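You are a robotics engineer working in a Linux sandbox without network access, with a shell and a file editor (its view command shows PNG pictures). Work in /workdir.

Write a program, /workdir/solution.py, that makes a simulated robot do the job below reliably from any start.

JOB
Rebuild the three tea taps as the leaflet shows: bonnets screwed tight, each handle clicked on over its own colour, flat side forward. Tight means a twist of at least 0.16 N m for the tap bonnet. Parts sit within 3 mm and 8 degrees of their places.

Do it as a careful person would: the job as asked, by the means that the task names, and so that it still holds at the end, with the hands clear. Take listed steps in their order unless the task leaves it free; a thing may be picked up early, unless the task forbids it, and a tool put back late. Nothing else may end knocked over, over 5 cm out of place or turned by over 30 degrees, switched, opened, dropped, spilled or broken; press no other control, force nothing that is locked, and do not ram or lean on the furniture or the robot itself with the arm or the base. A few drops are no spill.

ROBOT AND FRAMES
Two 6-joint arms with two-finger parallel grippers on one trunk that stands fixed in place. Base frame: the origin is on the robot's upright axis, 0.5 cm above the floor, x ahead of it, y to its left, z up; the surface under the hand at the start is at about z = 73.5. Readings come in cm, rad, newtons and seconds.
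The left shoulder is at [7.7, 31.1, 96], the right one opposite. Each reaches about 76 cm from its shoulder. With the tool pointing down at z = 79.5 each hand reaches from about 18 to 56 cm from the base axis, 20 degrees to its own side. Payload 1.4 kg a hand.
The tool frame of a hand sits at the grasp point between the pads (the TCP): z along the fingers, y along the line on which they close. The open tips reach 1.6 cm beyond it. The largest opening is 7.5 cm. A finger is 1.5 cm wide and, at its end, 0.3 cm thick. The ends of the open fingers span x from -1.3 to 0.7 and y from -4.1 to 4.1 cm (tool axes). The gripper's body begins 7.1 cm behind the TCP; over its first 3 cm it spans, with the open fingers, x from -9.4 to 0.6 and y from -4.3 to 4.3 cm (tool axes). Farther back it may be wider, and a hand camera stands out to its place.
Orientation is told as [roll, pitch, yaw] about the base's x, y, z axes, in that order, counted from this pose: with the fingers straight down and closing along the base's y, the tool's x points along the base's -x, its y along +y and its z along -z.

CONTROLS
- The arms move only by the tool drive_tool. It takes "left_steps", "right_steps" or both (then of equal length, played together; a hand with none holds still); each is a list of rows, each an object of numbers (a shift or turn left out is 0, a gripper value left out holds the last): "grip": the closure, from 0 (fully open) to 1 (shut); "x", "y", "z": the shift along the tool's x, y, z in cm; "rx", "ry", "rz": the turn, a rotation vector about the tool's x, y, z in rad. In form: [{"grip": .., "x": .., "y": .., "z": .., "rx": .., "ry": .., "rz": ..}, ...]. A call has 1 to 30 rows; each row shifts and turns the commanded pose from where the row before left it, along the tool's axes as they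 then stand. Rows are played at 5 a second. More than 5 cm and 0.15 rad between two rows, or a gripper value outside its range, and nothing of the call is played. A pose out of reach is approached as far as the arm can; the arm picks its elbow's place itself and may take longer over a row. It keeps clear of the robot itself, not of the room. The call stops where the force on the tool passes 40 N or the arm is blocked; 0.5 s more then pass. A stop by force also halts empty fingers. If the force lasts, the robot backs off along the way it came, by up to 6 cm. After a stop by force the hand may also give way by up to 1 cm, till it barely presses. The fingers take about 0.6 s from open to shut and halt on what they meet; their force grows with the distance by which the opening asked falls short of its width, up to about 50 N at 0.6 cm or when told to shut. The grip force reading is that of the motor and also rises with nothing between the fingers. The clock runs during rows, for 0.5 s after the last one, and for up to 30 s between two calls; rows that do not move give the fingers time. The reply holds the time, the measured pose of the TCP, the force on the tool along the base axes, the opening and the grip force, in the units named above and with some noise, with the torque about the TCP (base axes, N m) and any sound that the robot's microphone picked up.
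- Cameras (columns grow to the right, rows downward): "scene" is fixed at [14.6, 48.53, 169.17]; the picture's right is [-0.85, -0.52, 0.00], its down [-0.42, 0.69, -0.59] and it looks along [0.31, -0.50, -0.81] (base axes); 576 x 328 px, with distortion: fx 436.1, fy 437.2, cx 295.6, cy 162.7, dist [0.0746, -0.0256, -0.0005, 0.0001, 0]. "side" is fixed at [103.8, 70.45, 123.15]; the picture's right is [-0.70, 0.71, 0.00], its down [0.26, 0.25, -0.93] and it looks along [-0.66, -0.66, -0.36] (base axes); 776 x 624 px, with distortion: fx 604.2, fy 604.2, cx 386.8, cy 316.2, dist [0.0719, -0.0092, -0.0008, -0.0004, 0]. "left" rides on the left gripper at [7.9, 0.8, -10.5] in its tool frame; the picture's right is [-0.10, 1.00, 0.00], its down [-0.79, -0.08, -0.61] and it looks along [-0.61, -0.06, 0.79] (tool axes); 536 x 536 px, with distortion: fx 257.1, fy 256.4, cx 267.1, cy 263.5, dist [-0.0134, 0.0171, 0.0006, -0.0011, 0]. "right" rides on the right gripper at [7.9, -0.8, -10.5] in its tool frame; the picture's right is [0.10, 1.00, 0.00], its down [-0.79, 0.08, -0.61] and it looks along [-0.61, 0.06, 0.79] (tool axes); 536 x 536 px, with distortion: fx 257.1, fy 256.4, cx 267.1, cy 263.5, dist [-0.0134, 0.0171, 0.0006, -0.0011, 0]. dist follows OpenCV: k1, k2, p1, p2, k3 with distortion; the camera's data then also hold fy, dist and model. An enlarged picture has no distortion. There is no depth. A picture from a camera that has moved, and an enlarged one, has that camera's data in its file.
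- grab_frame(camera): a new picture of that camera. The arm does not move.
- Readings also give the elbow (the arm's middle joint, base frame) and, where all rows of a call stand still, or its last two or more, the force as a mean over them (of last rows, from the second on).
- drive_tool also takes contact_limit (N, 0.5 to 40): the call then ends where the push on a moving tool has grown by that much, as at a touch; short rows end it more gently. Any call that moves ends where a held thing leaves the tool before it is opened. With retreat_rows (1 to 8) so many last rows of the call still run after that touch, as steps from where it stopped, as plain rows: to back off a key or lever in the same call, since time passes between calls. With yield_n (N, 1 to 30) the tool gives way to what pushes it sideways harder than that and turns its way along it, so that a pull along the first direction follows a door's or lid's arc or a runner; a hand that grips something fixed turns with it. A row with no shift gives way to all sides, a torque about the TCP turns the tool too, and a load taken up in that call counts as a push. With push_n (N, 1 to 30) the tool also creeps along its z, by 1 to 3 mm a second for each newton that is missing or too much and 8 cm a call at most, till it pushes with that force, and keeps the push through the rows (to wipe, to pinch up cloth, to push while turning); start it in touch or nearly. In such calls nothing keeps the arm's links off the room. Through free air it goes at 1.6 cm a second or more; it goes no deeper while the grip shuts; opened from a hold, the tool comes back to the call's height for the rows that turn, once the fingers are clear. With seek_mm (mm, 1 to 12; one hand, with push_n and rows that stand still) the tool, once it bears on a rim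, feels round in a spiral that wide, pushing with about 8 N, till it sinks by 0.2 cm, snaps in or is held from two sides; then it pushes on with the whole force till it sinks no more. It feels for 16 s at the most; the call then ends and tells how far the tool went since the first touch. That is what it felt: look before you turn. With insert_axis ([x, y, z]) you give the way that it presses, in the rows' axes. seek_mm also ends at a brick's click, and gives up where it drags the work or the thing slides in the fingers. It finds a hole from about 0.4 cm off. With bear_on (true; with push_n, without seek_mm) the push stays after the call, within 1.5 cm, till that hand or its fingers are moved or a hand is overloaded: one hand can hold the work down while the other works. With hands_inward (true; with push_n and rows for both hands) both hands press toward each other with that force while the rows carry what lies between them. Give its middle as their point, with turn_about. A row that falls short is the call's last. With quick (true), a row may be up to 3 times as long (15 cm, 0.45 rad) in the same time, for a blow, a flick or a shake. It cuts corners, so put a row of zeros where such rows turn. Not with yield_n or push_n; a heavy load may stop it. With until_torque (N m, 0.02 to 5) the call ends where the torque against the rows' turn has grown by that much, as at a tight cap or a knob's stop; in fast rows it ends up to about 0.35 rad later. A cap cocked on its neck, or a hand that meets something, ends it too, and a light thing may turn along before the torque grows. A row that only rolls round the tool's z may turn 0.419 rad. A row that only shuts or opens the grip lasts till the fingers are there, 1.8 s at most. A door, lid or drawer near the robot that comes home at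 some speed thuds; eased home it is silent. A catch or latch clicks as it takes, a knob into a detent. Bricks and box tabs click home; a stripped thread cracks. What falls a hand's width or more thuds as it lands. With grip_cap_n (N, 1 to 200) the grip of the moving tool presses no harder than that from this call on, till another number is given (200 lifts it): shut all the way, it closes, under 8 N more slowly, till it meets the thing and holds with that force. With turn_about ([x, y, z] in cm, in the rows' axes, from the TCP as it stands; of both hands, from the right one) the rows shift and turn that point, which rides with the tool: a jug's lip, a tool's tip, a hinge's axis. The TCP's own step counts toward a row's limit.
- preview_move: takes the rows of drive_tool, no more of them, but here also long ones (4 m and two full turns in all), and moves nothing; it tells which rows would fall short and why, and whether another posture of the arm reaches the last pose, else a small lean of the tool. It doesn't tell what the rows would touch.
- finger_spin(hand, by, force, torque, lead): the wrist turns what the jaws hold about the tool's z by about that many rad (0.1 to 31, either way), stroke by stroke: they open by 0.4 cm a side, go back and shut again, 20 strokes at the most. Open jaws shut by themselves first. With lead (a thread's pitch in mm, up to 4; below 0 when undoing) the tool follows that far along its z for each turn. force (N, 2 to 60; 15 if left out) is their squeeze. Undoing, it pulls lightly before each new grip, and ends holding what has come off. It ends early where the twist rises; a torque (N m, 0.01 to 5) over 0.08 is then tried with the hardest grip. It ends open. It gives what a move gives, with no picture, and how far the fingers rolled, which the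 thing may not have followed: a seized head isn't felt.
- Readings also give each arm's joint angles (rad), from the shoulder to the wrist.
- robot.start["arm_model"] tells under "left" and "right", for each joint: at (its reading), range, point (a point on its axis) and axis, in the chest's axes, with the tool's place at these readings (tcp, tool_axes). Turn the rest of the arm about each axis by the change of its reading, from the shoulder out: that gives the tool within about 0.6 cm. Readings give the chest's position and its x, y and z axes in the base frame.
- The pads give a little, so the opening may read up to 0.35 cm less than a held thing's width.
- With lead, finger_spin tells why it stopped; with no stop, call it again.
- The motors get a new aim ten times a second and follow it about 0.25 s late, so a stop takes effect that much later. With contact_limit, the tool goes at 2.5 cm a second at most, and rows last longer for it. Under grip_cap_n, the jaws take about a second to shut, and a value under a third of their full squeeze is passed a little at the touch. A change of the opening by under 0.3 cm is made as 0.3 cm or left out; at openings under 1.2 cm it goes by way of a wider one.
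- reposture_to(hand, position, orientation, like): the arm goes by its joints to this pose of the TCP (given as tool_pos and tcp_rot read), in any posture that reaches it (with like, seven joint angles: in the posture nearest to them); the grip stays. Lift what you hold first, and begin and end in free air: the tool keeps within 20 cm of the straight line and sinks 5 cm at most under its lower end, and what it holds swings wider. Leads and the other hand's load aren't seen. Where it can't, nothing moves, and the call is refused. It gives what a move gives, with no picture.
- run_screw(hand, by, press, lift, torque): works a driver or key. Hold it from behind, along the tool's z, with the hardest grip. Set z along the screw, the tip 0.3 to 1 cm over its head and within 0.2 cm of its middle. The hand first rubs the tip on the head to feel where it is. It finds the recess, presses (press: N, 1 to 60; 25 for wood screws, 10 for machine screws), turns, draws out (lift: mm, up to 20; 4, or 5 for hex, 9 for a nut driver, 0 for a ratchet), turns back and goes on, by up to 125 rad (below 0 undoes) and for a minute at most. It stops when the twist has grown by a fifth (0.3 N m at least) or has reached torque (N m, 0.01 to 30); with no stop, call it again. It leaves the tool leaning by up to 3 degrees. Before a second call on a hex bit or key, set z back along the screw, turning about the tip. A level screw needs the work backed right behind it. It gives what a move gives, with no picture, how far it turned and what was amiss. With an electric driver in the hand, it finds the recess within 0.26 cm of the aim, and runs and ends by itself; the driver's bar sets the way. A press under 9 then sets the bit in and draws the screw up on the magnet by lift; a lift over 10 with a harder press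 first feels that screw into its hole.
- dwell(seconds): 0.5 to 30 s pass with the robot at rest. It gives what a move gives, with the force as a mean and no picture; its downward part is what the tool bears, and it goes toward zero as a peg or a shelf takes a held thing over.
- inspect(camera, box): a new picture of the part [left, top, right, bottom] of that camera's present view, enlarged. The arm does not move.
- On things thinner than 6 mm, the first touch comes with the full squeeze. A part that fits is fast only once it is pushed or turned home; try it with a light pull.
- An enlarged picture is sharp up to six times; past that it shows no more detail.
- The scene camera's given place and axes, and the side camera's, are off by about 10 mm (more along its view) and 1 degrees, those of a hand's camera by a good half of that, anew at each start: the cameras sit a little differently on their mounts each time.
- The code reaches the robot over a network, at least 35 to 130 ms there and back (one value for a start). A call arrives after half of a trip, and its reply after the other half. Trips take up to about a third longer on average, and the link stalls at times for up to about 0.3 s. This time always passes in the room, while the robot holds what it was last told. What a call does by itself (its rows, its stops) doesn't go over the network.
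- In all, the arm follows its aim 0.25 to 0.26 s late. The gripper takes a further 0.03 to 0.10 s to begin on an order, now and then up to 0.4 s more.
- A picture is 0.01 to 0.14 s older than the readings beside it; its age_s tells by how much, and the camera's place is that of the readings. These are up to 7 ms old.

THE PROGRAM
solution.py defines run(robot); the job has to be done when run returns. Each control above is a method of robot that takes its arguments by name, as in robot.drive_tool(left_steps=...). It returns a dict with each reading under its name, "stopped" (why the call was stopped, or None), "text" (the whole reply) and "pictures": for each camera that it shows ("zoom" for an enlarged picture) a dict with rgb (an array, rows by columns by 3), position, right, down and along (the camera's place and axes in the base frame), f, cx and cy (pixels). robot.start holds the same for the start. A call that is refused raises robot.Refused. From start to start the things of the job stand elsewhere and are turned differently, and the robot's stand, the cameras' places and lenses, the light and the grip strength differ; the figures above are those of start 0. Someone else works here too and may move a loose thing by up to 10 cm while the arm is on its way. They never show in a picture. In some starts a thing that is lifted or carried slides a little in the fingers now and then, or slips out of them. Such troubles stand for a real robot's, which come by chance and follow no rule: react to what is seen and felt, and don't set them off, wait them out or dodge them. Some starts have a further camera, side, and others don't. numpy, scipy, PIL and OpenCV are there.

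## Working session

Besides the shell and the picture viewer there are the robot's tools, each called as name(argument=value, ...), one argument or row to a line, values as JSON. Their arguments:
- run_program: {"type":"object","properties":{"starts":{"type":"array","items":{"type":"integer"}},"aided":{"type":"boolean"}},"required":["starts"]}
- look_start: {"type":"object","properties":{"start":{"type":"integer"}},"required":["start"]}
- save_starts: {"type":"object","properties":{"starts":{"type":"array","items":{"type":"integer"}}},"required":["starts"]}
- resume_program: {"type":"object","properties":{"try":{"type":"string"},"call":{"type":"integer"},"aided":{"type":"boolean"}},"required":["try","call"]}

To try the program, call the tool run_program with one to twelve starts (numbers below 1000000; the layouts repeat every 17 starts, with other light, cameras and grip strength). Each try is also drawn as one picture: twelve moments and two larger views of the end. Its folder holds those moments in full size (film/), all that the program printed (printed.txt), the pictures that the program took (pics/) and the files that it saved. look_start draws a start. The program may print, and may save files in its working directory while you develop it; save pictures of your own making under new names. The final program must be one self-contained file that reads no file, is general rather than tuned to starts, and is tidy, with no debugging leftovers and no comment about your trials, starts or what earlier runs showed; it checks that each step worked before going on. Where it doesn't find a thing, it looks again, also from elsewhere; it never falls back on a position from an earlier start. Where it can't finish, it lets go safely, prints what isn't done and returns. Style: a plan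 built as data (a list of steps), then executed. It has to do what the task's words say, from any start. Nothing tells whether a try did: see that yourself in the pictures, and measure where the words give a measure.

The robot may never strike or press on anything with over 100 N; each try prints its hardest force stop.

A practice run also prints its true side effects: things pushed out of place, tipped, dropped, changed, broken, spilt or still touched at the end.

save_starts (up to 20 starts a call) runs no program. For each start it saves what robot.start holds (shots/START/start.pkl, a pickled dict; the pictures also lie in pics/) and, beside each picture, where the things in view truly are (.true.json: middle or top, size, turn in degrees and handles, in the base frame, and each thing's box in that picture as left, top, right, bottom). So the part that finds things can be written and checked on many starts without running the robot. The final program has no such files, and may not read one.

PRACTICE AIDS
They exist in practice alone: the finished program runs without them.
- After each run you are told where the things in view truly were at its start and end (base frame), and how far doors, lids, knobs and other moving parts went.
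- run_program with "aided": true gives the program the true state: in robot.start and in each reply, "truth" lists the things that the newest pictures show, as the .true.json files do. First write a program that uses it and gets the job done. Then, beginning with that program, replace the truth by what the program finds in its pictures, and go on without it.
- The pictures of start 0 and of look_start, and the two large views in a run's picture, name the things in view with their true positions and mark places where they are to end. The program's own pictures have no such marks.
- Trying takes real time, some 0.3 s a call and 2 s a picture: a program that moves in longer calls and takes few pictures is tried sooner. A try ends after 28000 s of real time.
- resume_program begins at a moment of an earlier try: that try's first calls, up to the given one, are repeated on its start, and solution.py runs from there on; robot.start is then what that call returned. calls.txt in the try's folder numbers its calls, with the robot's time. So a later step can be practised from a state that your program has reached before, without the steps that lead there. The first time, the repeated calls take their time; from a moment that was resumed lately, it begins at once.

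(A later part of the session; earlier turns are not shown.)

```bash
cd /workdir && cat dev/m5_arm.py dev/m6_hand.py
```

```text
from m4_vision import *  #dev

# ---------------------------------------------------------------- moving an arm

JOINTS = [0, 1, 3, 4, 5, 6]
FRICTION_LAG = np.array([3, 15, 7, 7, 5, 4]) * 1e-3
BACKLASH = np.array([2.7, 0, 0, 0, 1, 0]) * 1e-3
STIFFNESS = np.array([80, 80, 80, 10, 10, 10]) * 100.0
LEAST_ROOM = np.array([0.05, 0.05, 0.2, 0.06, 0.15, 0.06])
EASY_ROOM = np.array([0.3, 0.3, 1.15, 0.3, 0.6, 0.3])
TURNING_COST = np.array([0.3, 0, 0, 0, 0.2, 0.08])


def tool_rotation(yaw, tilt):
    """Fingers down, then tilted so that they point outward along yaw; they close level."""
    return turn(UP * yaw) @ turn((0, -tilt, 0)) @ TOOL_DOWN


class Chain:
    """An arm's kinematics. Joint angles and poses may come in stacks."""

    def __init__(self, start, side):
        model = start["arm_model"][side]
        chest = pose(start["chest position"], Rotation.from_matrix(np.transpose(start["chest axes"])).as_matrix())
        self.home, self.range = np.array(model["at"])[JOINTS], np.array(model["range"])[JOINTS].T
        self.ahead = self.home * (0, 1, 1, 1, 1, 0)
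        self.points = carry(chest, model["point"])[JOINTS]
        self.axes = unit(np.array(model["axis"])[JOINTS]) @ chest[:3, :3].T
        self.tool = chest @ pose(model["tcp"], Rotation.from_matrix(np.transpose(model["tool_axes"])).as_matrix())

    def forward(self, angles):
        """The tool's pose and the Jacobian."""
        moved, points, axes = np.broadcast_to(np.eye(4), angles.shape[:-1] + (4, 4)), [], []
        for point, axis, angle in zip(self.points, self.axes, np.moveaxis(angles - self.home, -1, 0)):
            points.append(moved[..., :3, :3] @ point + moved[..., :3, 3])
            axes.append(moved[..., :3, :3] @ axis)
            screw = np.zeros((4, 4))
            screw[:3, :3], screw[:3, 3] = np.cross(np.eye(3), axis), np.cross(point, axis)
            angle = angle[..., None, None]
            moved = moved @ (np.eye(4) + np.sin(angle) * screw + (1 - np.cos(angle)) * (screw @ screw))
        tool, points, axes = moved @ self.tool, np.stack(points, -1), np.stack(axes, -1)
        return tool, np.concatenate([np.cross(axes, tool[..., :3, 3:] - points, axis=-2), axes], -2)

    def solve(self, goals, seed=None):
        """Joint angles for poses, and how far (cm) they miss. Without a seed they keep off the joints' ends."""
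        low, high = self.range + np.outer((1, -1), LEAST_ROOM) * (seed is None)
        seed = self.ahead if seed is None else seed
        angles, weight = np.broadcast_to(seed, goals.shape[:-2] + (6,)), np.repeat([1.0, 20.0], 3)
        for _ in range(30):
            tool, jacobian = self.forward(angles)
            swing = turn_vector(goals[..., :3, :3] @ np.swapaxes(tool[..., :3, :3], -1, -2))
            error = np.concatenate([(goals - tool)[..., :3, 3], swing], -1) * weight
            if abs(error).max() < 1e-3:
                break
            pull = np.swapaxes(jacobian, -1, -2) * weight
            wish = pull @ error[..., None]
            pull = pull * np.where(wish < 0, (angles > low)[..., None], (angles < high)[..., None])
            step = np.linalg.solve(pull @ np.swapaxes(pull, -1, -2) + 0.5 * np.eye(6), pull @ error[..., None])[..., 0]
            angles = np.clip(angles + step / np.maximum(1, abs(step).max(-1, keepdims=True) / 0.3), low, high)
        return angles, norm(error, axis=-1)

    def strain(self, goals, slack):
        """How near poses bring the joints to their ends and the elbow to stretching; inf out of reach by slack (cm)."""
        angles, miss = self.solve(goals)
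        room = np.minimum(angles - self.range[0], self.range[1] - angles)
        strain = np.maximum(1 - room / EASY_ROOM, 0) ** 2 + TURNING_COST * (angles - self.ahead) ** 2
        return np.where(miss < slack, strain.sum(-1) + miss, np.inf)


class Arm:
    """Moves an arm whose joints lag and sag, and whose hand is turned against its readings by skew."""

    def __init__(self, robot, side):
        self.robot, self.side, self.chain = robot, side, Chain(robot.start, side)
        self.skew, self.sag, self.angles = np.eye(4), np.zeros(6), self.chain.home
        self.take(robot.start)
        self.aim, self.adrift = self.read, False

    def take(self, reply):
        own = {key.split("_", 1)[1]: value for key, value in reply.items() if key.startswith(self.side + "_")}
        self.read = pose(own["tool_pos"], Rotation.from_euler("xyz", own["tcp_rot"]).as_matrix() @ TOOL_DOWN)
        motors = self.chain.solve(self.read, np.array(own["joint angles"])[JOINTS])[0]
        self.angles = np.clip(self.angles, motors - BACKLASH, motors + BACKLASH)
        self.posture = self.chain.forward(self.angles)[0]
        self.force, self.torque = np.array(own["ft_force"]), np.array(own["ft_torque"])
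        self.opening = own["grip_width"]
        self.stopped = bool(reply.get("stopped")) or any("out of reach" in key for key in own)
        note_move(self, reply)  #dev

    @property
    def tool(self):
        return self.posture @ self.skew

    def play(self, aims, opening=None, **options):
        """Leads the commanded pose through the aims."""
        rows = []
        for aim in aims:
            twist = to_twist(inv(self.aim) @ aim)
            count = int(max(norm(twist[:3]) / 4.9, norm(twist[3:]) / 0.145)) + 1
            for k in range(count):
                row = np.r_[turn(-twist[3:] * k / count) @ twist[:3], twist[3:]] / count
                rows.append(dict(zip(("x", "y", "z", "rx", "ry", "rz"), row.tolist())))
            self.aim = aim
        if opening is not None:
            rows[0]["grip"] = float(np.clip(1 - opening / FULL_OPENING, 0, 1))
        for first in range(0, len(rows), 30):
            self.take(self.robot.drive_tool(**{self.side + "_steps": rows[first:first + 30]}, **options))
            if self.stopped:
                self.aim, self.adrift = self.read, True
                break

    def regain_aim(self):
        """A stop leaves the commanded pose unknown. Going by the joints to where the tool is sets it anew."""
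        here, rotation = self.read, Rotation.from_matrix(self.read[:3, :3] @ TOOL_DOWN)
        with contextlib.suppress(self.robot.Refused):
            self.take(self.robot.reposture_to(hand=self.side, position=here[:3, 3].tolist(),
                                              orientation=rotation.as_euler("xyz").tolist(),
                                              like=np.insert(self.angles, 2, 0).tolist()))
            self.aim, self.adrift = here, self.stopped
            say('   REGAIN', len(LOG) - 1, to_twist(inv(here) @ self.read) * [1, 1, 1, 57, 57, 57])  #dev

    def follow(self, poses, push=0.0, learn=0.0, **options):
        """Takes the tool through poses, ahead by what friction holds back and by what it takes to push down
        (N). The share learn of the miss that remains is put down to sag."""
        before, trend, aims = self.angles, 0, []
        for angles in self.chain.solve(np.array(poses) @ inv(self.skew))[0]:
            trend = np.clip(trend + (angles - before) / 0.0025, -2, 2)
            load = -push * self.chain.forward(angles)[1][2] / STIFFNESS
            aims.append(self.chain.forward(angles + (FRICTION_LAG + BACKLASH) * np.tanh(trend) + self.sag + load)[0])
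            before = angles
        self.play(aims, **options)
        if not self.stopped:
            self.sag = np.clip(self.sag + learn * np.clip(before - self.angles, -0.01, 0.01), -0.02, 0.02)

    def relax(self):
        self.follow([self.tool])

    def grip(self, opening, squeeze=15):
        """Moves the fingers and waits till they rest."""
        self.play([self.aim], opening, grip_cap_n=squeeze)
        for _ in range(6):
            before = self.opening
            if abs(before - opening) < 0.15:
                break
            self.take(self.robot.dwell(seconds=0.5))
            if abs(self.opening - before) < 0.03:
                break

    def line(self, start, goal, step):
        shift, swing = (goal - start)[:3, 3], turn_vector(goal[:3, :3] @ start[:3, :3].T)
        count = int(max(norm(shift) / step, norm(swing) / 0.12)) + 1
        return [pose(start[:3, 3] + share * shift, turn(share * swing) @ start[:3, :3])
                for share in np.arange(1, count + 1) / count]

    def arc(self, start, goal):
        """The way between two poses on which all joints turn evenly."""
        first, last = self.chain.solve(np.array([start, goal]) @ inv(self.skew))[0]
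        count = int(norm((last - first) / (0.06, 0.07, 0.08, 0.12, 0.12, 0.13))) + 2
        return list(self.chain.forward(np.linspace(first, last, count)[1:])[0] @ self.skew)

    def go(self, goal, step=3.0, **options):
        self.follow(self.line(self.tool, goal, step), **options)

    def misses(self, goal, point):
        """How far (cm) this point of the tool frame is from where goal puts it; height and turn count less."""
        shift = carry(goal, point) - carry(self.tool, point)
        return max(norm(shift * (1, 1, 0.5)), 4 * norm(to_twist(inv(goal) @ self.tool)[3:]))

    def settle(self, goal, point, within):
        """Closes in on a pose. Gives the miss that is left."""
        for _ in range(5):
            if self.misses(goal, point) < within:
                break
            self.go(goal, step=1.0, learn=0.2)
        return self.misses(goal, point)
from m5_arm import *  #dev

# ---------------------------------------------------------------- an arm with its camera

PAD = np.array([-0.1, 0.0, 1.25])
ALONG_FINGERS = np.array([np.sin(23 * DEG), 0, np.cos(23 * DEG)])
TABLE_HEIGHT = 73.5
HOME_AREA = list(itertools.product((22, 27), (-53, 53)))


class Trouble(Exception):
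    """A step did not work."""


class SeeingArm(Arm):
    """Readings are off by more than the parts allow, so each arm keeps the places of the stand and the
    boards as its own camera last showed them, and looks again after every longer move."""

    def __init__(self, robot, side, parts):
        self.parts, self.places, self.seen_from = parts, {}, {}
        super().__init__(robot, side)
        self.outward = 1 if side == "left" else -1
        self.wide = View(robot.start["pictures"][side])
        self.mount = inv(self.read) @ self.wide.stated

    @property
    def camera(self):
        return self.tool @ self.mount

    @property
    def held(self):
        return next((part for part in self.parts if part.on == self.side), None)

    def frame(self, name):
        return self.tool if name == self.side else self.places[name]

    def where(self, part):
        return self.frame(part.on) @ part.at

    def nearest(self, point):
        """The stand or board that is nearest to a point."""
        return min(self.places, key=lambda name: distance_to(placed(FIXTURE_SHAPES[name], self.places[name]), point[None], 99.0))

    def landmark(self, name):
        """The stand or a board with the parts that are steady on it."""
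        return FIXTURE_SHAPES[name] + [solid for part in self.parts if part.on == name and part.steady
                                       for solid in placed(part.shape, part.at)]

    def things(self, but=None):
        """All on the table but a part or a landmark."""
        shapes = [placed(FIXTURE_SHAPES[name], at) for name, at in self.places.items() if name != but]
        shapes += [placed(part.shape, self.where(part)) for part in self.parts
                   if part.on in self.places and part is not but and not (part.on == but and part.steady)]
        return sum(shapes, [])

    def sight(self, view, but=None):
        load = placed(self.held.shape, self.held.at) if self.held not in (None, but) else []
        return Sight(view, self.camera, self.things(but) + placed(hand_shape(round(self.opening, 1)) + load, self.tool))

    def picture(self, points=None):
        """The whole view, or an enlargement that holds these points."""
        low, high = np.zeros(2), self.wide.size
        if points is not None:
            pixels = self.wide.project(carry(inv(self.camera), points))
            half = np.clip(np.ptp(pixels, axis=0).max() / 2 + 22, 60, high.min() / 2)
            middle = np.clip((pixels.min(0) + pixels.max(0)) / 2, half, high - half)
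            low, high = middle - half, middle + half
        reply = self.robot.inspect(camera=self.side, box=[int(edge) for edge in (*low, *high)])
        note_pic(self, reply, mount=self.mount, places=dict(self.places), zoom=points is not None, parts=[(p.name, p.on, p.at, p.colour) for p in self.parts], fits=[])  #dev
        return View(reply["pictures"]["zoom"])

    def calibrate(self):
        """Finds how the camera sits on the hand from where it shows the fingers."""
        doubt = spread((0.35, 0.35, 0.7), 0.4 * DEG, self.mount)
        fit = locate(hand_shape(self.opening), np.eye(4), doubt, Sight(self.picture(), self.mount, ()), 36)
        say('mount', self.side, to_twist(fit.pose) * [1, 1, 1, 57, 57, 57], fit.support)  #dev
        if fit.support > 0.55:
            self.mount = inv(fit.pose) @ self.mount
        return fit.support > 0.55

    def anchor(self, name, at):
        """What stands on the table is level: any lean that it seems to have is the hand's."""
        level = about(self.tool[:3, 3], align(at[:3, 2], UP))
        self.skew = inv(self.posture) @ level @ self.tool
        self.places[name], self.seen_from[name] = level @ at, self.tool

    def find(self, name, view):
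        """Searches a picture for the stand or a board."""
        sight = self.sight(view, name)
        if name == "stand":
            guesses = match_pattern(sight, stand_pattern(), TABLE_HEIGHT + 1, np.arange(-60, 61, 5) * DEG)
        else:
            spots = match_pattern(sight, board_pattern(), TABLE_HEIGHT + 1, np.arange(-45, 45, 5) * DEG)
            guesses = [spot @ flat_pose(0, 0, 0, k * np.pi / 2) for spot in spots for k in range(4)]
        fits = []
        for guess in (raised(guess, -1) for guess in guesses):
            doubt = spread(1.0, (0, 0, 0.1)) + spread(0.5, 3 * DEG, inv(guess) @ self.tool)
            fits.append(locate(self.landmark(name), guess, doubt, sight, 10))
        fit = max(fits, key=lambda fit: fit.support * min(fit.count, 150))
        note_fit(name, fit)  #dev
        say('find', len(LOG) - 1, self.side, name, np.array([f.support for f in fits]), fit.count)  #dev
        found = fit.support > 0.5 and fit.count > 100
        if found:
            self.anchor(name, fit.pose)
        return found

    def look(self, name):
        """Measures the place of the stand or a board afresh."""
        guess, gone = self.places[name], to_twist(inv(self.seen_from.get(name, np.eye(4))) @ self.tool)
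        far = min(norm(gone[:3]) + 15 * norm(gone[3:]), 25)
        doubt = spread(0.15 + 0.04 * far, (0.3 + 0.07 * far) * DEG, inv(guess) @ self.tool)
        fit = locate(self.landmark(name), guess, doubt, self.sight(self.picture(), name), 8 + far)
        note_fit(name, fit)  #dev
        say('   look', len(LOG) - 1, name, fit.support, fit.count, 'shift', carry(fit.pose @ inv(guess), self.tool[:3, 3]) - self.tool[:3, 3], to_twist(inv(guess) @ fit.pose)[3:] / DEG)  #dev
        seen = fit.support > 0.4 and fit.count > 60
        if seen:
            self.anchor(name, fit.pose)
        return seen

    def examine(self, part, doubt, others=()):
        """Fits a part to an enlarged picture; doubt is a covariance in the part's frame. Unless the fit is
        a good one, the other poses are tried as well. A stray plug is also tried the other way up.
        Gives by how much the fit is better than it has to be, or 0."""
        def fitted(at, doubt):
            squash = min(self.opening + 0.13, 2.3) / 2.3 if (part.name, part.on) == ("plug", self.side) else 1
            return locate(placed(part.shape, inv(at) @ np.diag([1, squash, 1, 1]) @ at), frame @ at, doubt, sight, reach)

        frame, fits = self.frame(part.on), []
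        sight = self.sight(self.picture(corners_of(placed(part.shape, self.where(part)))), part)
        reach = 0.65 * sight.view.f / norm((self.where(part) - self.camera)[:3, 3])
        for at in (part.at, *others):
            tipped = lean_of(frame @ at) if part.tap else 0
            fit = fitted(at, doubt + spread(0.5 * tipped, 0.3 * tipped))
            fits.append(fit._replace(support=(fit.support - 0.03 * bool(fits)) * min(fit.count / 50, 1)))
            if fits[0].support > part.kind.support + 0.15:
                break
        fit = max(fits, key=lambda fit: fit.support)
        if part.name == "plug" and part.stray:
            flipped = fitted(inv(frame) @ fit.pose @ about(part.middle, TOOL_DOWN), spread(0.3, 0.1, pose(part.middle)))
            if (flipped.support - 0.3) * flipped.count > (fit.support - 0.3) * fit.count + 8:
                fit = flipped
                fits.append(fit); say('   FLIPPED')  #dev
        note_fit(self.parts.index(part), fit); guess = self.where(part)  #dev
        say('   examine', len(LOG) - 1, part.name, part.on, fit.support, fit.count, 'moved', carry(fit.pose, part.middle) - carry(guess, part.middle), turn_vector((fit.pose @ inv(guess))[:3, :3]) / DEG, 'alt', [f is fit for f in fits].index(True), true_near(part, fit.pose))  #dev
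        if fit.support > part.kind.support:
            part.at = inv(frame) @ fit.pose
        return max(fit.support - part.kind.support, 0)

    def colours(self, points):
        """The colours that the camera shows at these points; zero where it does not show them."""
        view = self.picture(points)
        pixels = view.project(carry(inv(self.camera), points))[None].astype(np.float32)
        shown = view.shows(pixels[0]) & ~hidden(placed(hand_shape(self.opening), self.tool), points, self.camera[:3, 3], 0.2)
        return chroma(cv2.remap(cv2.medianBlur(view.smooth, 5), pixels, None, cv2.INTER_LINEAR))[0] * shown[:, None]

    def outline(self, opening):
        """Points all over the fingers, the gripper's body and the camera."""
        points = [carry(self.mount, list(itertools.product((-2, 0, 2), (-2, 0, 2), (-3, 0.5))))]
        for solid, _ in hand_shape(round(opening, 1)):
            for corners in (block.points for block in getattr(solid, "solids", [solid])):
                points += [(a + b) / 2 for a, b in itertools.combinations_with_replacement(corners, 2)]
        return np.unique(np.vstack(points).round(1), axis=0)

    def clearance(self, poses, points, but=None):
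        """For each pose of the tool, how far these points of it surely stay from the table and the things."""
        places = np.vstack([carry(p, points) for p in poses])
        table = self.places[self.nearest(poses[0][:3, 3])][2, 3]
        gaps = np.minimum(distance_to(self.things(but), places), places[:, 2] - table)
        return (gaps.reshape(len(poses), -1) - 0.05 * norm((points - PAD) * (1, 0, 1), axis=1)).min(1)

    def overhang(self, poses):
        """For each pose of the tool, how far the hand stands out from the area between the robot and the things
        of the job. Anything may stand beyond that area."""
        sides = ConvexHull(np.vstack([corners_of(self.things())[:, :2], HOME_AREA])).equations
        bulk = np.vstack([corners_of(hand_shape(0)[:2]), self.mount[:3, 3] * 1.2, PAD])
        places = poses[:, :2, :3] @ bulk.T + poses[:, :2, 3:]
        return (sides[:, :2] @ places + sides[:, 2:]).max((1, 2)).clip(0)

    def costs(self, part, ats, grips, least_gap=0.1, straight=2.5):
        """How awkward it is to come down to a part at these poses in these grips (stacks that broadcast), the last
        centimetres straight; inf where it can't be done."""
        poses = ats @ grips
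        flat, gapes = poses.reshape(-1, 4, 4), np.broadcast_to(part.gape(grips), poses.shape[:-2]).ravel()
        costs = 0.5 * (1 + flat[:, 2, :3] @ ALONG_FINGERS) + 3 * flat[:, 2, 1] ** 2 + (self.overhang(flat) / 3.3) ** 4
        costs[(flat[:, 2, 2] > -0.25) | (abs(flat[:, 2, 1]) > 0.5) | (costs > 4)] = np.inf
        for height, weight, slack in ((0, 1.0, 0.05), (straight, 0.2, 0.05), (5.5, 0.2, 1.2)):
            if (live := np.isfinite(costs)).any():
                costs[live] += weight * self.chain.strain(raised(flat[live], height) @ inv(self.skew), slack)
            for gape in np.unique(gapes[np.isfinite(costs)]):
                live = np.isfinite(costs) & (gapes == gape)
                gap = self.clearance(raised(flat[live], height + 0.3), self.outline(gape), part)
                costs[live] += weight * np.where(gap > least_gap, (0.8 - gap).clip(0) ** 2 + 30 * (0.1 - gap).clip(0), np.inf)
        return costs.reshape(poses.shape[:-2])

    def travel(self, goal, opening=None):
        """Up, across and down, as high as it takes to stay clear of things."""
        if self.adrift:
            self.regain_aim()
        load = corners_of(placed(self.held.shape, self.held.at) if self.held else [])[::3]
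        points, ends = np.vstack([self.outline(max(self.opening, opening or 0)), load]), (self.tool, goal)
        for height in min(end[2, 3] for end in ends) + np.arange(0, 24, 1.5):
            tops = [raised(end, max(height - end[2, 3], 0)) for end in ends]
            across = self.arc(*tops)
            if not self.places or self.clearance([tops[0], *across], points).min() > 1.6:
                break
        self.follow(self.line(self.tool, tops[0], 2) + across + self.line(tops[1], goal, 2), learn=0.3, opening=opening)
        if self.stopped:
            raise Trouble("the arm was stopped on its way")

    def stand_at(self, x, y, z, yaw, tilt, opening=None):
        """Goes to a pose given for the left arm, or to its mirror image."""
        self.travel(pose((x, y * self.outward, z), tool_rotation(yaw * self.outward * DEG, tilt * DEG)), opening)
```

```bash
cd /workdir && cat dev/m8_stray.py dev/m9_job.py; ls dev; cat dev/snap.py
```

```text
from m7_work import *  #dev

# ---------------------------------------------------------------- parts that were moved or have fallen

TILE = 12.0
FREE_SPOTS = ((32, 16), (33, 6), (28, 23))
# A part may be let go some steps of tilt off the way it is to lie.
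TIPS = np.array([-6, -4, -2, 0, 2, 4, 6])
REGRIP_COST, TIP_COST = 2.0, 0.3


def square(step, count):
    """Offsets on a level square grid, the nearest first."""
    line = step * (np.arange(count) - (count - 1) / 2)
    return np.array(sorted(itertools.product(line, line, [0]), key=norm))


class Retriever(Hand):
    """A hand that finds stray parts and lays them down anew till it can take them the right way up."""

    def on_ground(self, spots):
        """The spots, sunk to the table, a board or the stand's plate."""
        heights = np.zeros(len(spots))
        for name, at in self.places.items():
            slab, local = FIXTURE_SHAPES[name][0][0].corners(), carry(inv(at), spots)
            heights[((local > slab.min(0)) & (local < slab.max(0)))[:, :2].all(1)] = slab[:, 2].max()
        return np.c_[spots[:, :2], heights + self.places[self.nearest(spots[0])][2, 3]]

    def peer_at(self, spot, aside):
        """Holds the camera high over the near side of the table, with the spot between the open fingers."""
        x, y = np.clip(spot[0] - 4, 28, 41), np.clip(spot[1] * self.outward + aside, -4, 30)
        yaw = np.clip(np.arctan2(spot[1] * self.outward - y, spot[0] - x + 8) / DEG, -50, 50)
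        self.stand_at(x, y, TABLE_HEIGHT + 21, yaw, np.clip(spot[0] - 55, 0, 15), FULL_OPENING)
        self.look(self.nearest(spot))

    def scan(self, part, spot):
        """Searches a tile of the table round a spot for a lost part. Gives the best fit."""
        cells = [self.on_ground(spot + cell + square(TILE / 51, 17)) for cell in square(TILE / 3, 3)]
        radius = ball_round(part.shape[0][0])[1]
        sight = self.sight(self.picture(spot + square(TILE + radius, 2)))
        lying = [rest for rest in part.rests(SPINS[::2]) if abs(rest[2, 2]) < 0.9]
        standing = part.rests([0]) + [flat_pose(0, 0, 0, yaw) for yaw in SPINS[:18:3 if part.name == "handle" else 18]]
        slack = 0.11 * radius * sight.view.f / norm(spot - self.camera[:3, 3])
        guesses = sweep(part.shape, lying + standing, cells, sight, slack)
        gaps = distance_to(self.things(), np.array([carry(guess, part.middle) for guess in guesses]).reshape(-1, 3))
        fits = [Fit(None, None, 0.0, 0)]
        for guess in [guess for guess, gap in zip(guesses, gaps) if gap > 0.3][:20]:
            doubt = spread((0.4, 0.4, 0.15), (0.07, 0.07, 0.15), pose(part.middle, guess[:3, :3].T))
            fit = refine(part.shape, guess, doubt, [sight], spacing=3)
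            whole = len(edges_of(placed(part.shape, fit.pose), self.camera[:3, 3], 3 / sight.view.f))
            fits.append(fit._replace(support=fit.support * min(fit.count / whole + 0.3, 1)))
        best = max(fits, key=lambda fit: fit.support); LOG[-1].update(scan=(self.parts.index(part), spot))  #dev
        if best.count: note_fit(self.parts.index(part), best); say('   SCAN', len(LOG) - 1, best.support, int(lean_of(best.pose) / DEG), true_near(part, best.pose).split(' d ')[-1])  #dev
        return max(fits, key=lambda fit: fit.support)

    def confirm(self, part, at, margin, tap=None):
        """Checks by an enlarged picture whether a lost part is at this pose, and notes it there if so."""
        last, part.on = part.at, self.nearest(at[:3, 3])
        part.at, part.tap, part.stray = inv(self.places[part.on]) @ at, tap, not tap
        if self.see_resting(part) <= margin:
            part.on, part.at, part.tap = None, last, None
        return bool(part.on)

    def putting_costs(self, part, taps, grips):
        """For each grip, how awkward it is to bring the part in it to the worst of these taps."""
        return 1.5 * np.max([self.tap_costs(part, tap, grips).min(-1) for tap in taps], axis=0)

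    def detours(self, part, taps):
        """The poses in which the part can be laid on a free spot of the table, and the cost of getting it to
        the taps from each of them and from each row of grips."""
        spots = self.on_ground(np.array([(x, y * self.outward, TABLE_HEIGHT) for x, y in FREE_SPOTS]))
        rests = pose(spots[distance_to(self.things(part), spots, 6.0).argmax()]) @ np.array(part.rests(SPINS[::3]))
        grips = grips_on(part.kind)[:, ::9]
        laying = self.costs(part, rests[:, None, None], grips)
        from_grips = self.putting_costs(part, taps, grips[:, :2])
        laying = np.minimum(laying[..., :2], laying[..., 2:])
        if part.name != "handle":
            laying[:] = laying.min(-1, keepdims=True)
        tipping = laying.copy()
        tipping[:, :len(TILTS)] = np.min([np.roll(laying[:, :len(TILTS)], k, 1) + TIP_COST * abs(k) for k in TIPS], axis=0)
        for _ in range(4):
            from_rests = (laying + from_grips).min((1, 2))
            from_grips = np.minimum(from_grips, REGRIP_COST + (tipping + from_rests[:, None, None]).min(0))
        return rests, from_rests, np.tile(from_grips.repeat(9, axis=1), 2)

    def lay_down(self, taps):
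        """Lays the held part on the table, in the way that is best for getting it to the taps."""
        part = self.held
        self.see_held()
        rests, onward, _ = self.detours(part, taps)
        rests = rests[:, None] @ [flat_pose(0, 0, 0, spin) for spin in SPINS[::18 if part.name == "handle" else 1]]
        grips = inv(part.at) @ [about(PAD, turn((0, k * np.ptp(TILTS[:2]), 0))) for k in TIPS]
        costs = self.costs(part, raised(rests, 0.3)[:, :, None], grips)
        costs += np.minimum(onward, 99)[:, None, None] + TIP_COST * abs(TIPS)
        *rest, grip = cheapest(costs)
        say('   LAY', costs.min(), int(lean_of(rests[*rest]) / DEG), TIPS[grip])  #dev
        if np.isfinite(costs.min()):
            goal = rests[tuple(rest)] @ grips[grip]
        else:
            goal = pose(carry(rests[0, 0], part.middle) + UP * 1.5, tool_rotation(0, 0))
        lowest = corners_of(placed(part.shape, goal @ part.at))[:, 2].min() - self.on_ground(goal[None, :3, 3])[0, 2]
        self.travel(raised(goal, 1.5 - lowest))
        self.lower(raised(goal, -0.8 - lowest), part.kind.push)
        self.go(raised(self.tool, 0.05))
        self.let_go(self.nearest(goal[:3, 3]))
        if not self.see_resting(part):
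            self.lose(part, "did not stay where it was laid")
from m8_stray import *  #dev

# ---------------------------------------------------------------- the job

Step = namedtuple("Step", "action part tap")
PLAN = [
    Step("survey", None, None),
    *(Step("fit", "plug", tap) for tap in reversed(TAPS)),
    *(Step("seat", "plug", tap) for tap in TAPS),
    *(Step("fit", "stem", tap) for tap in reversed(TAPS)),
    *(Step("fit", "spring", tap) for tap in reversed(TAPS)),
    *(Step(action, "bonnet", tap) for tap in TAPS for action in ("fit", "tighten")),
    *(Step(action, "handle", tap) for tap in TAPS for action in ("fit", "click")),
]
ATTEMPTS = 6
# Searching: tiles along a side, how far (cm) the camera stands aside, and the margin that a fit has to have.
SWEEPS = ((3, 0, 0.1), (3, 14, 0.08), (9, -12, 0.14))
CALIBRATION_POSES = ((32, 25, 96, 0, -5), (34, 30, 92, 0, -15), (30, 20, 94, -20, -10))
SURVEY_POSES = ((34, 18, 98, 0, 25), (38, 26, 100, 0, 20), (36, 8, 100, -10, 20), (42, 20, 96, 0, 20), (30, 30, 102, 0, 15))


class Job:
    def __init__(self, robot):
        self.robot = robot
        self.parts = [Part(name, kind.board, pose((kind.column, y, BOARD_TOP[kind.board])))
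                      for name, kind in KINDS.items() for y in BOARD_ROWS]
        self.hands = [Retriever(robot, side, self.parts) for side in ("left", "right")]

    def use(self, hand):
        for other in self.hands:
            if other is not hand:
                other.park()
        return hand

    def easiest(self, parts, costs_of, limit=np.inf):
        """The hand, part and grip with the least cost, or None if that is not under the limit."""
        costs, hand, part = min(((costs_of(hand, part), hand, part) for hand in self.hands for part in parts),
                                key=lambda option: option[0].min())
        say('   EASIEST', hand.side, self.parts.index(part), cheapest(costs)[0] * 5 - 177, cheapest(costs)[1] * 10 - 180, costs.min())  #dev
        if costs.min() < limit:
            return self.use(hand), part, grips_on(part.kind)[cheapest(costs)]

    def part_in(self, name, tap):
        return next((part for part in self.parts if (part.name, part.tap) == (name, tap)), None)

    def survey(self, *_):
        """Finds the cameras' mounts, the stand, the boards and the handles' colours."""
        for hand, board in zip(self.hands, BOARD_TOP):
            for spot in CALIBRATION_POSES:
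                hand.stand_at(*spot, FULL_OPENING)
                if hand.calibrate():
                    break
            else:
                raise Trouble(f"the {hand.side} camera does not show its fingers")
            missing = [board, "stand"]
            for spot in SURVEY_POSES:
                self.use(hand).stand_at(*spot, 0)
                view = hand.picture()
                missing = [name for name in missing if not hand.find(name, view)]
                if not missing:
                    break
            else:
                raise Trouble(f"the {missing[0]} is not found")
        for hand, other in itertools.permutations(self.hands):
            for name, at in list(other.places.items()):
                hand.places.setdefault(name, hand.places["stand"] @ inv(other.places["stand"]) @ at)
        if not any(self.read_colours(self.hands[1], spot) for spot in SURVEY_POSES):
            raise Trouble("the handles' colours can't be told")

    def read_colours(self, hand, spot):
        """Tells the handles apart by the colours that they show from this spot, if these leave no doubt."""
        hand.stand_at(*spot, FULL_OPENING)
        hand.look("peg board")
        handles = [part for part in self.parts if part.name == "handle"]
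        spots = [(0, y, z) for y in (-0.7, 0, 0.7) for z in np.linspace(1, 6, 8)]
        seen = hand.colours(np.vstack([carry(hand.where(part), spots) for part in handles]))
        seen = unit(seen.reshape(len(handles), -1, 3).sum(1))
        match, order = max(((seen * unit([TINTS[c] for c in order])).sum(), order) for order in itertools.permutations(TAPS))
        say('colours', order, match, seen.ravel())  #dev
        for part, colour in zip(handles, order):
            part.colour = colour if match > 0.85 * len(handles) else "any"
        return handles[0].colour != "any"

    def search(self, part, tap):
        """Looks for a lost part in the tap, then on the table ever farther round where it was last, and then
        again from other places. Tells whether it is found."""
        def hand_over(place, aside):
            free = [hand for hand in self.hands if not hand.held]
            hand = self.use(max(free, key=lambda hand: hand.outward * carry(hand.places["stand"], place)[1]))
            hand.peer_at(carry(hand.places["stand"], place), aside)
            return hand

        def in_the_tap():
            if self.part_in(part.name, tap):
                return False
            hand = hand_over((0, TAPS[tap], 0), 0)
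            return hand.confirm(part, hand.places["stand"] @ in_tap(tap, part.kind.seat, yaw_of(part.at)), 0.06, tap)

        def on_the_table(count, aside, margin):
            for place in carry(part.at, part.middle) * (1, 1, 0) + square(TILE - 1, count):
                x, y, _ = carry(self.hands[0].places["stand"], place)
                if 16 < x < 76 and abs(y) < 58:
                    hand = hand_over(place, aside)
                    fit = hand.scan(part, carry(hand.places["stand"], place))
                    if fit.support > part.kind.support + margin / 2 and hand.confirm(part, fit.pose, margin):
                        return True
            return False

        say('   SEARCH', part.name, part.at[:3, 3])  #dev
        return in_the_tap() or any(on_the_table(*sweep) for sweep in SWEEPS)

    def spares(self, name, tap):
        """The part of this kind that is in the tap, or else those that could go there. Lost ones are sought first."""
        for part in self.parts:
            if part.name == name and not part.on and not part.missing:
                part.missing = not self.search(part, tap)
        found = [part for part in self.parts if part.name == name and part.on and part.colour in ("any", tap)]
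        spares = [part for part in found if part.tap == tap] or [part for part in found if not part.tap]
        if not spares:
            raise Trouble(f"no {name} for the {tap} tap is to be found")
        return spares

    def fetch(self, name, tap, taps):
        """Gets a part for a tap into a hand, in a grip that is good for all these taps. Gives that hand."""
        for _ in range(5):
            spares = self.spares(name, tap)
            hand = next((hand for hand in self.hands if hand.held in spares), None) or self.take_up(spares, taps)
            if np.isfinite(hand.putting_costs(hand.held, taps, inv(hand.held.at))):
                return self.use(hand)
            self.use(hand).lay_down(taps)
        raise Trouble(f"the {name} can't be taken the right way up")

    def take_up(self, spares, taps):
        """Picks the part that is easiest to bring to the taps, straight or else by way of the table."""
        sample, grips = spares[0], grips_on(spares[0].kind)[:, :18:9]
        ways = ((lambda hand: np.tile(hand.putting_costs(sample, taps, grips).repeat(9, axis=1), 2), REGRIP_COST),
                (lambda hand: hand.detours(sample, taps)[2], np.inf))
        for costs_of, limit in ways:
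            onward = {hand: costs_of(hand) for hand in self.hands}
            if choice := self.easiest(spares, lambda hand, part: hand.grip_costs(part, hand.where(part)) + onward[hand], limit):
                hand, part, grip = choice
                hand.pick(part, grip)
                return hand
        raise Trouble(f"no hand can take the {sample.name}")

    def fit(self, name, tap):
        """Brings a part to its tap, or sets the one that is askew in it in afresh."""
        if self.spares(name, tap)[0].sits:
            return
        hand = self.fetch(name, tap, [tap])
        part, stem, seat = hand.held, self.part_in("stem", tap), hand.insert(tap)
        if name == "spring":
            stem.sprung = True
            hand.ease_down(seat, stem)
        else:
            hand.relax()
        hand.leave_in(tap)
        if not part.sits:
            raise Trouble(f"the {name} is askew in the {tap} tap")

    def seat(self, name, tap):
        """Pushes a plug down to the bottom of its tap, with a stem."""
        part = self.part_in(name, tap)
        if not part.fast:
            self.fetch("stem", tap, TAPS).press_home(part)
            part.fast = not part.proud
        if not part.fast:
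            raise Trouble(f"the plug sticks in the {tap} tap")

    def reach(self, part, costs_of):
        """The hand and grip that are best for working on a part in its tap."""
        if choice := self.easiest([part], costs_of):
            return choice[::2]
        raise Trouble(f"no hand reaches the {part.name} of the {part.tap} tap")

    def tighten(self, name, tap):
        def stroke_costs(hand, part):
            costs = hand.grip_costs(part, hand.where(part))
            return np.max([np.roll(costs, k, axis=1) for k in range(round(STROKE / np.ptp(SPINS[:2])) + 1)], axis=0)

        part = self.part_in(name, tap)
        if not part.fast:
            part.at = in_tap(tap, part.at[2, 3])
            hand, grip = self.reach(part, stroke_costs)
            tight = hand.screw(part, grip)
            hand.see_tap(tap)
            part.fast = tight and not part.proud
            say('   TIGHT', tight)  #dev
        if not part.fast:
            raise Trouble(f"the bonnet of the {tap} tap is not tight")
        part.at = in_tap(tap, part.kind.seat)

    def click(self, name, tap):
        def turning_costs(hand, part):
            straight = hand.where(part) @ flat_pose(0, 0, 0, -wrap(yaw_of(part.at), np.pi))
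            return hand.grip_costs(part, hand.where(part)) + hand.grip_costs(part, straight)

        def done():
            return part.fast and abs(wrap(yaw_of(part.at), np.pi)) < 5 * DEG

        part = self.part_in(name, tap)
        if not done():
            hand, grip = self.reach(part, turning_costs)
            hand.click_on(part, grip)
        if not done():
            raise Trouble(f"the {tap} handle is not clicked on straight")

    def carry_out(self, step):
        """Tries a step a few times, after making good what has come undone at its tap. Tells whether it worked."""
        steps = [other for other in PLAN[:PLAN.index(step) + 1] if other.tap == step.tap]
        for attempt in range(ATTEMPTS):
            note_step(self, step, attempt)  #dev
            try:
                for hand in self.hands if attempt else ():
                    hand.back_off()
                for other in steps:
                    getattr(self, other.action)(other.part, other.tap)
                return True
            except (Trouble, self.robot.Refused) as trouble:
                problem = trouble
                say('TROUBLE', len(LOG) - 1, problem)  #dev
        print("Giving up on a step:", problem)
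        self.clear_hands()
        return False

    def clear_hands(self):
        """Lays down what the hands hold and takes them away from the work."""
        for hand in self.hands * 2:
            with contextlib.suppress(Trouble, self.robot.Refused):
                hand.back_off()
                if hand.held:
                    self.use(hand).lay_down(TAPS)
                hand.park()


def run(robot):
    job, undone = Job(robot), []
    for step in PLAN:
        if dev_skip(job, step): continue  #dev
        if any(failed.tap in (None, step.tap) for failed in undone) or not job.carry_out(step):
            undone.append(step)
    job.clear_hands()
    for step in undone:
        print("Not done:", *filter(None, (step.action, step.tap, step.part)))
aims.py
ba.py
base0.py
bias.py
brief.py
build.py
cover.py
devlog.py
dry.py
feel.py
fling.py
gone.py
lag.py
lat.py
m1_geom.py
m2_shape.py
m3_things.py
m4_vision.py
m5_arm.py
m6_hand.py
m7_work.py
m8_stray.py
m9_job.py
offl.py
old
oor.py
pm.py
rec.py
rel.py
snap.py
st.sh
stands.py
sub.py
sum.py
track.py
util.py
v.py
when.py
x1.py
x2.py
x3.py
x4.py
x5.py
x6.py
x7.py
x8.py
x9.py
"""job_at(run, call): the job as it stood at a step's start; hand_at(run, idx): the hand as it stood at a logged picture"""
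import sys,pickle;sys.path.insert(0,'/workdir');sys.path.insert(0,'/workdir/dev')
import solution as S
from solution import *
import util
S.say=lambda *a:None;S.note_fit=lambda *a:None;S.true_near=lambda *a:''
class R: pass
def job_at(run,call=0):
    s=pickle.loads(pickle.load(open(f'/workdir/runs/{run}/snaps.pkl','rb'))[call]);r=R();r.start=s[3]
    for p in r.start['pictures'].values(): p['rgb']=np.zeros(p['rgb'],np.uint8)
    job=Job(r)
    for p,d in zip(job.parts,s[1]): d.pop('kind',0);vars(p).update(d)
    for h,d in zip(job.hands,s[2]): vars(h).update(d);h.park=lambda:None
    return job
def hand_at(run,i,L=None):
    e=(L or util.log(run))[i];job=job_at(run);h=job.hands[e['side']=='right']
    h.posture,h.skew,h.mount,h.places,h.opening=e['read'],e['skew'],e['mount'],dict(e['places']),e['w']
    for p,(n,on,at,c) in zip(job.parts,e['parts']):
        p.on,p.at,p.colour=on,at,c
        p.tap=next((t for t in TAPS if on=='stand' and norm(at[:2,3]-(0,TAPS[t]))<1.5 and at[2,3]>6),None)
    v=util.view(e);v.__class__=S.View;h.picture=lambda *a:v
    return job,h,e
```

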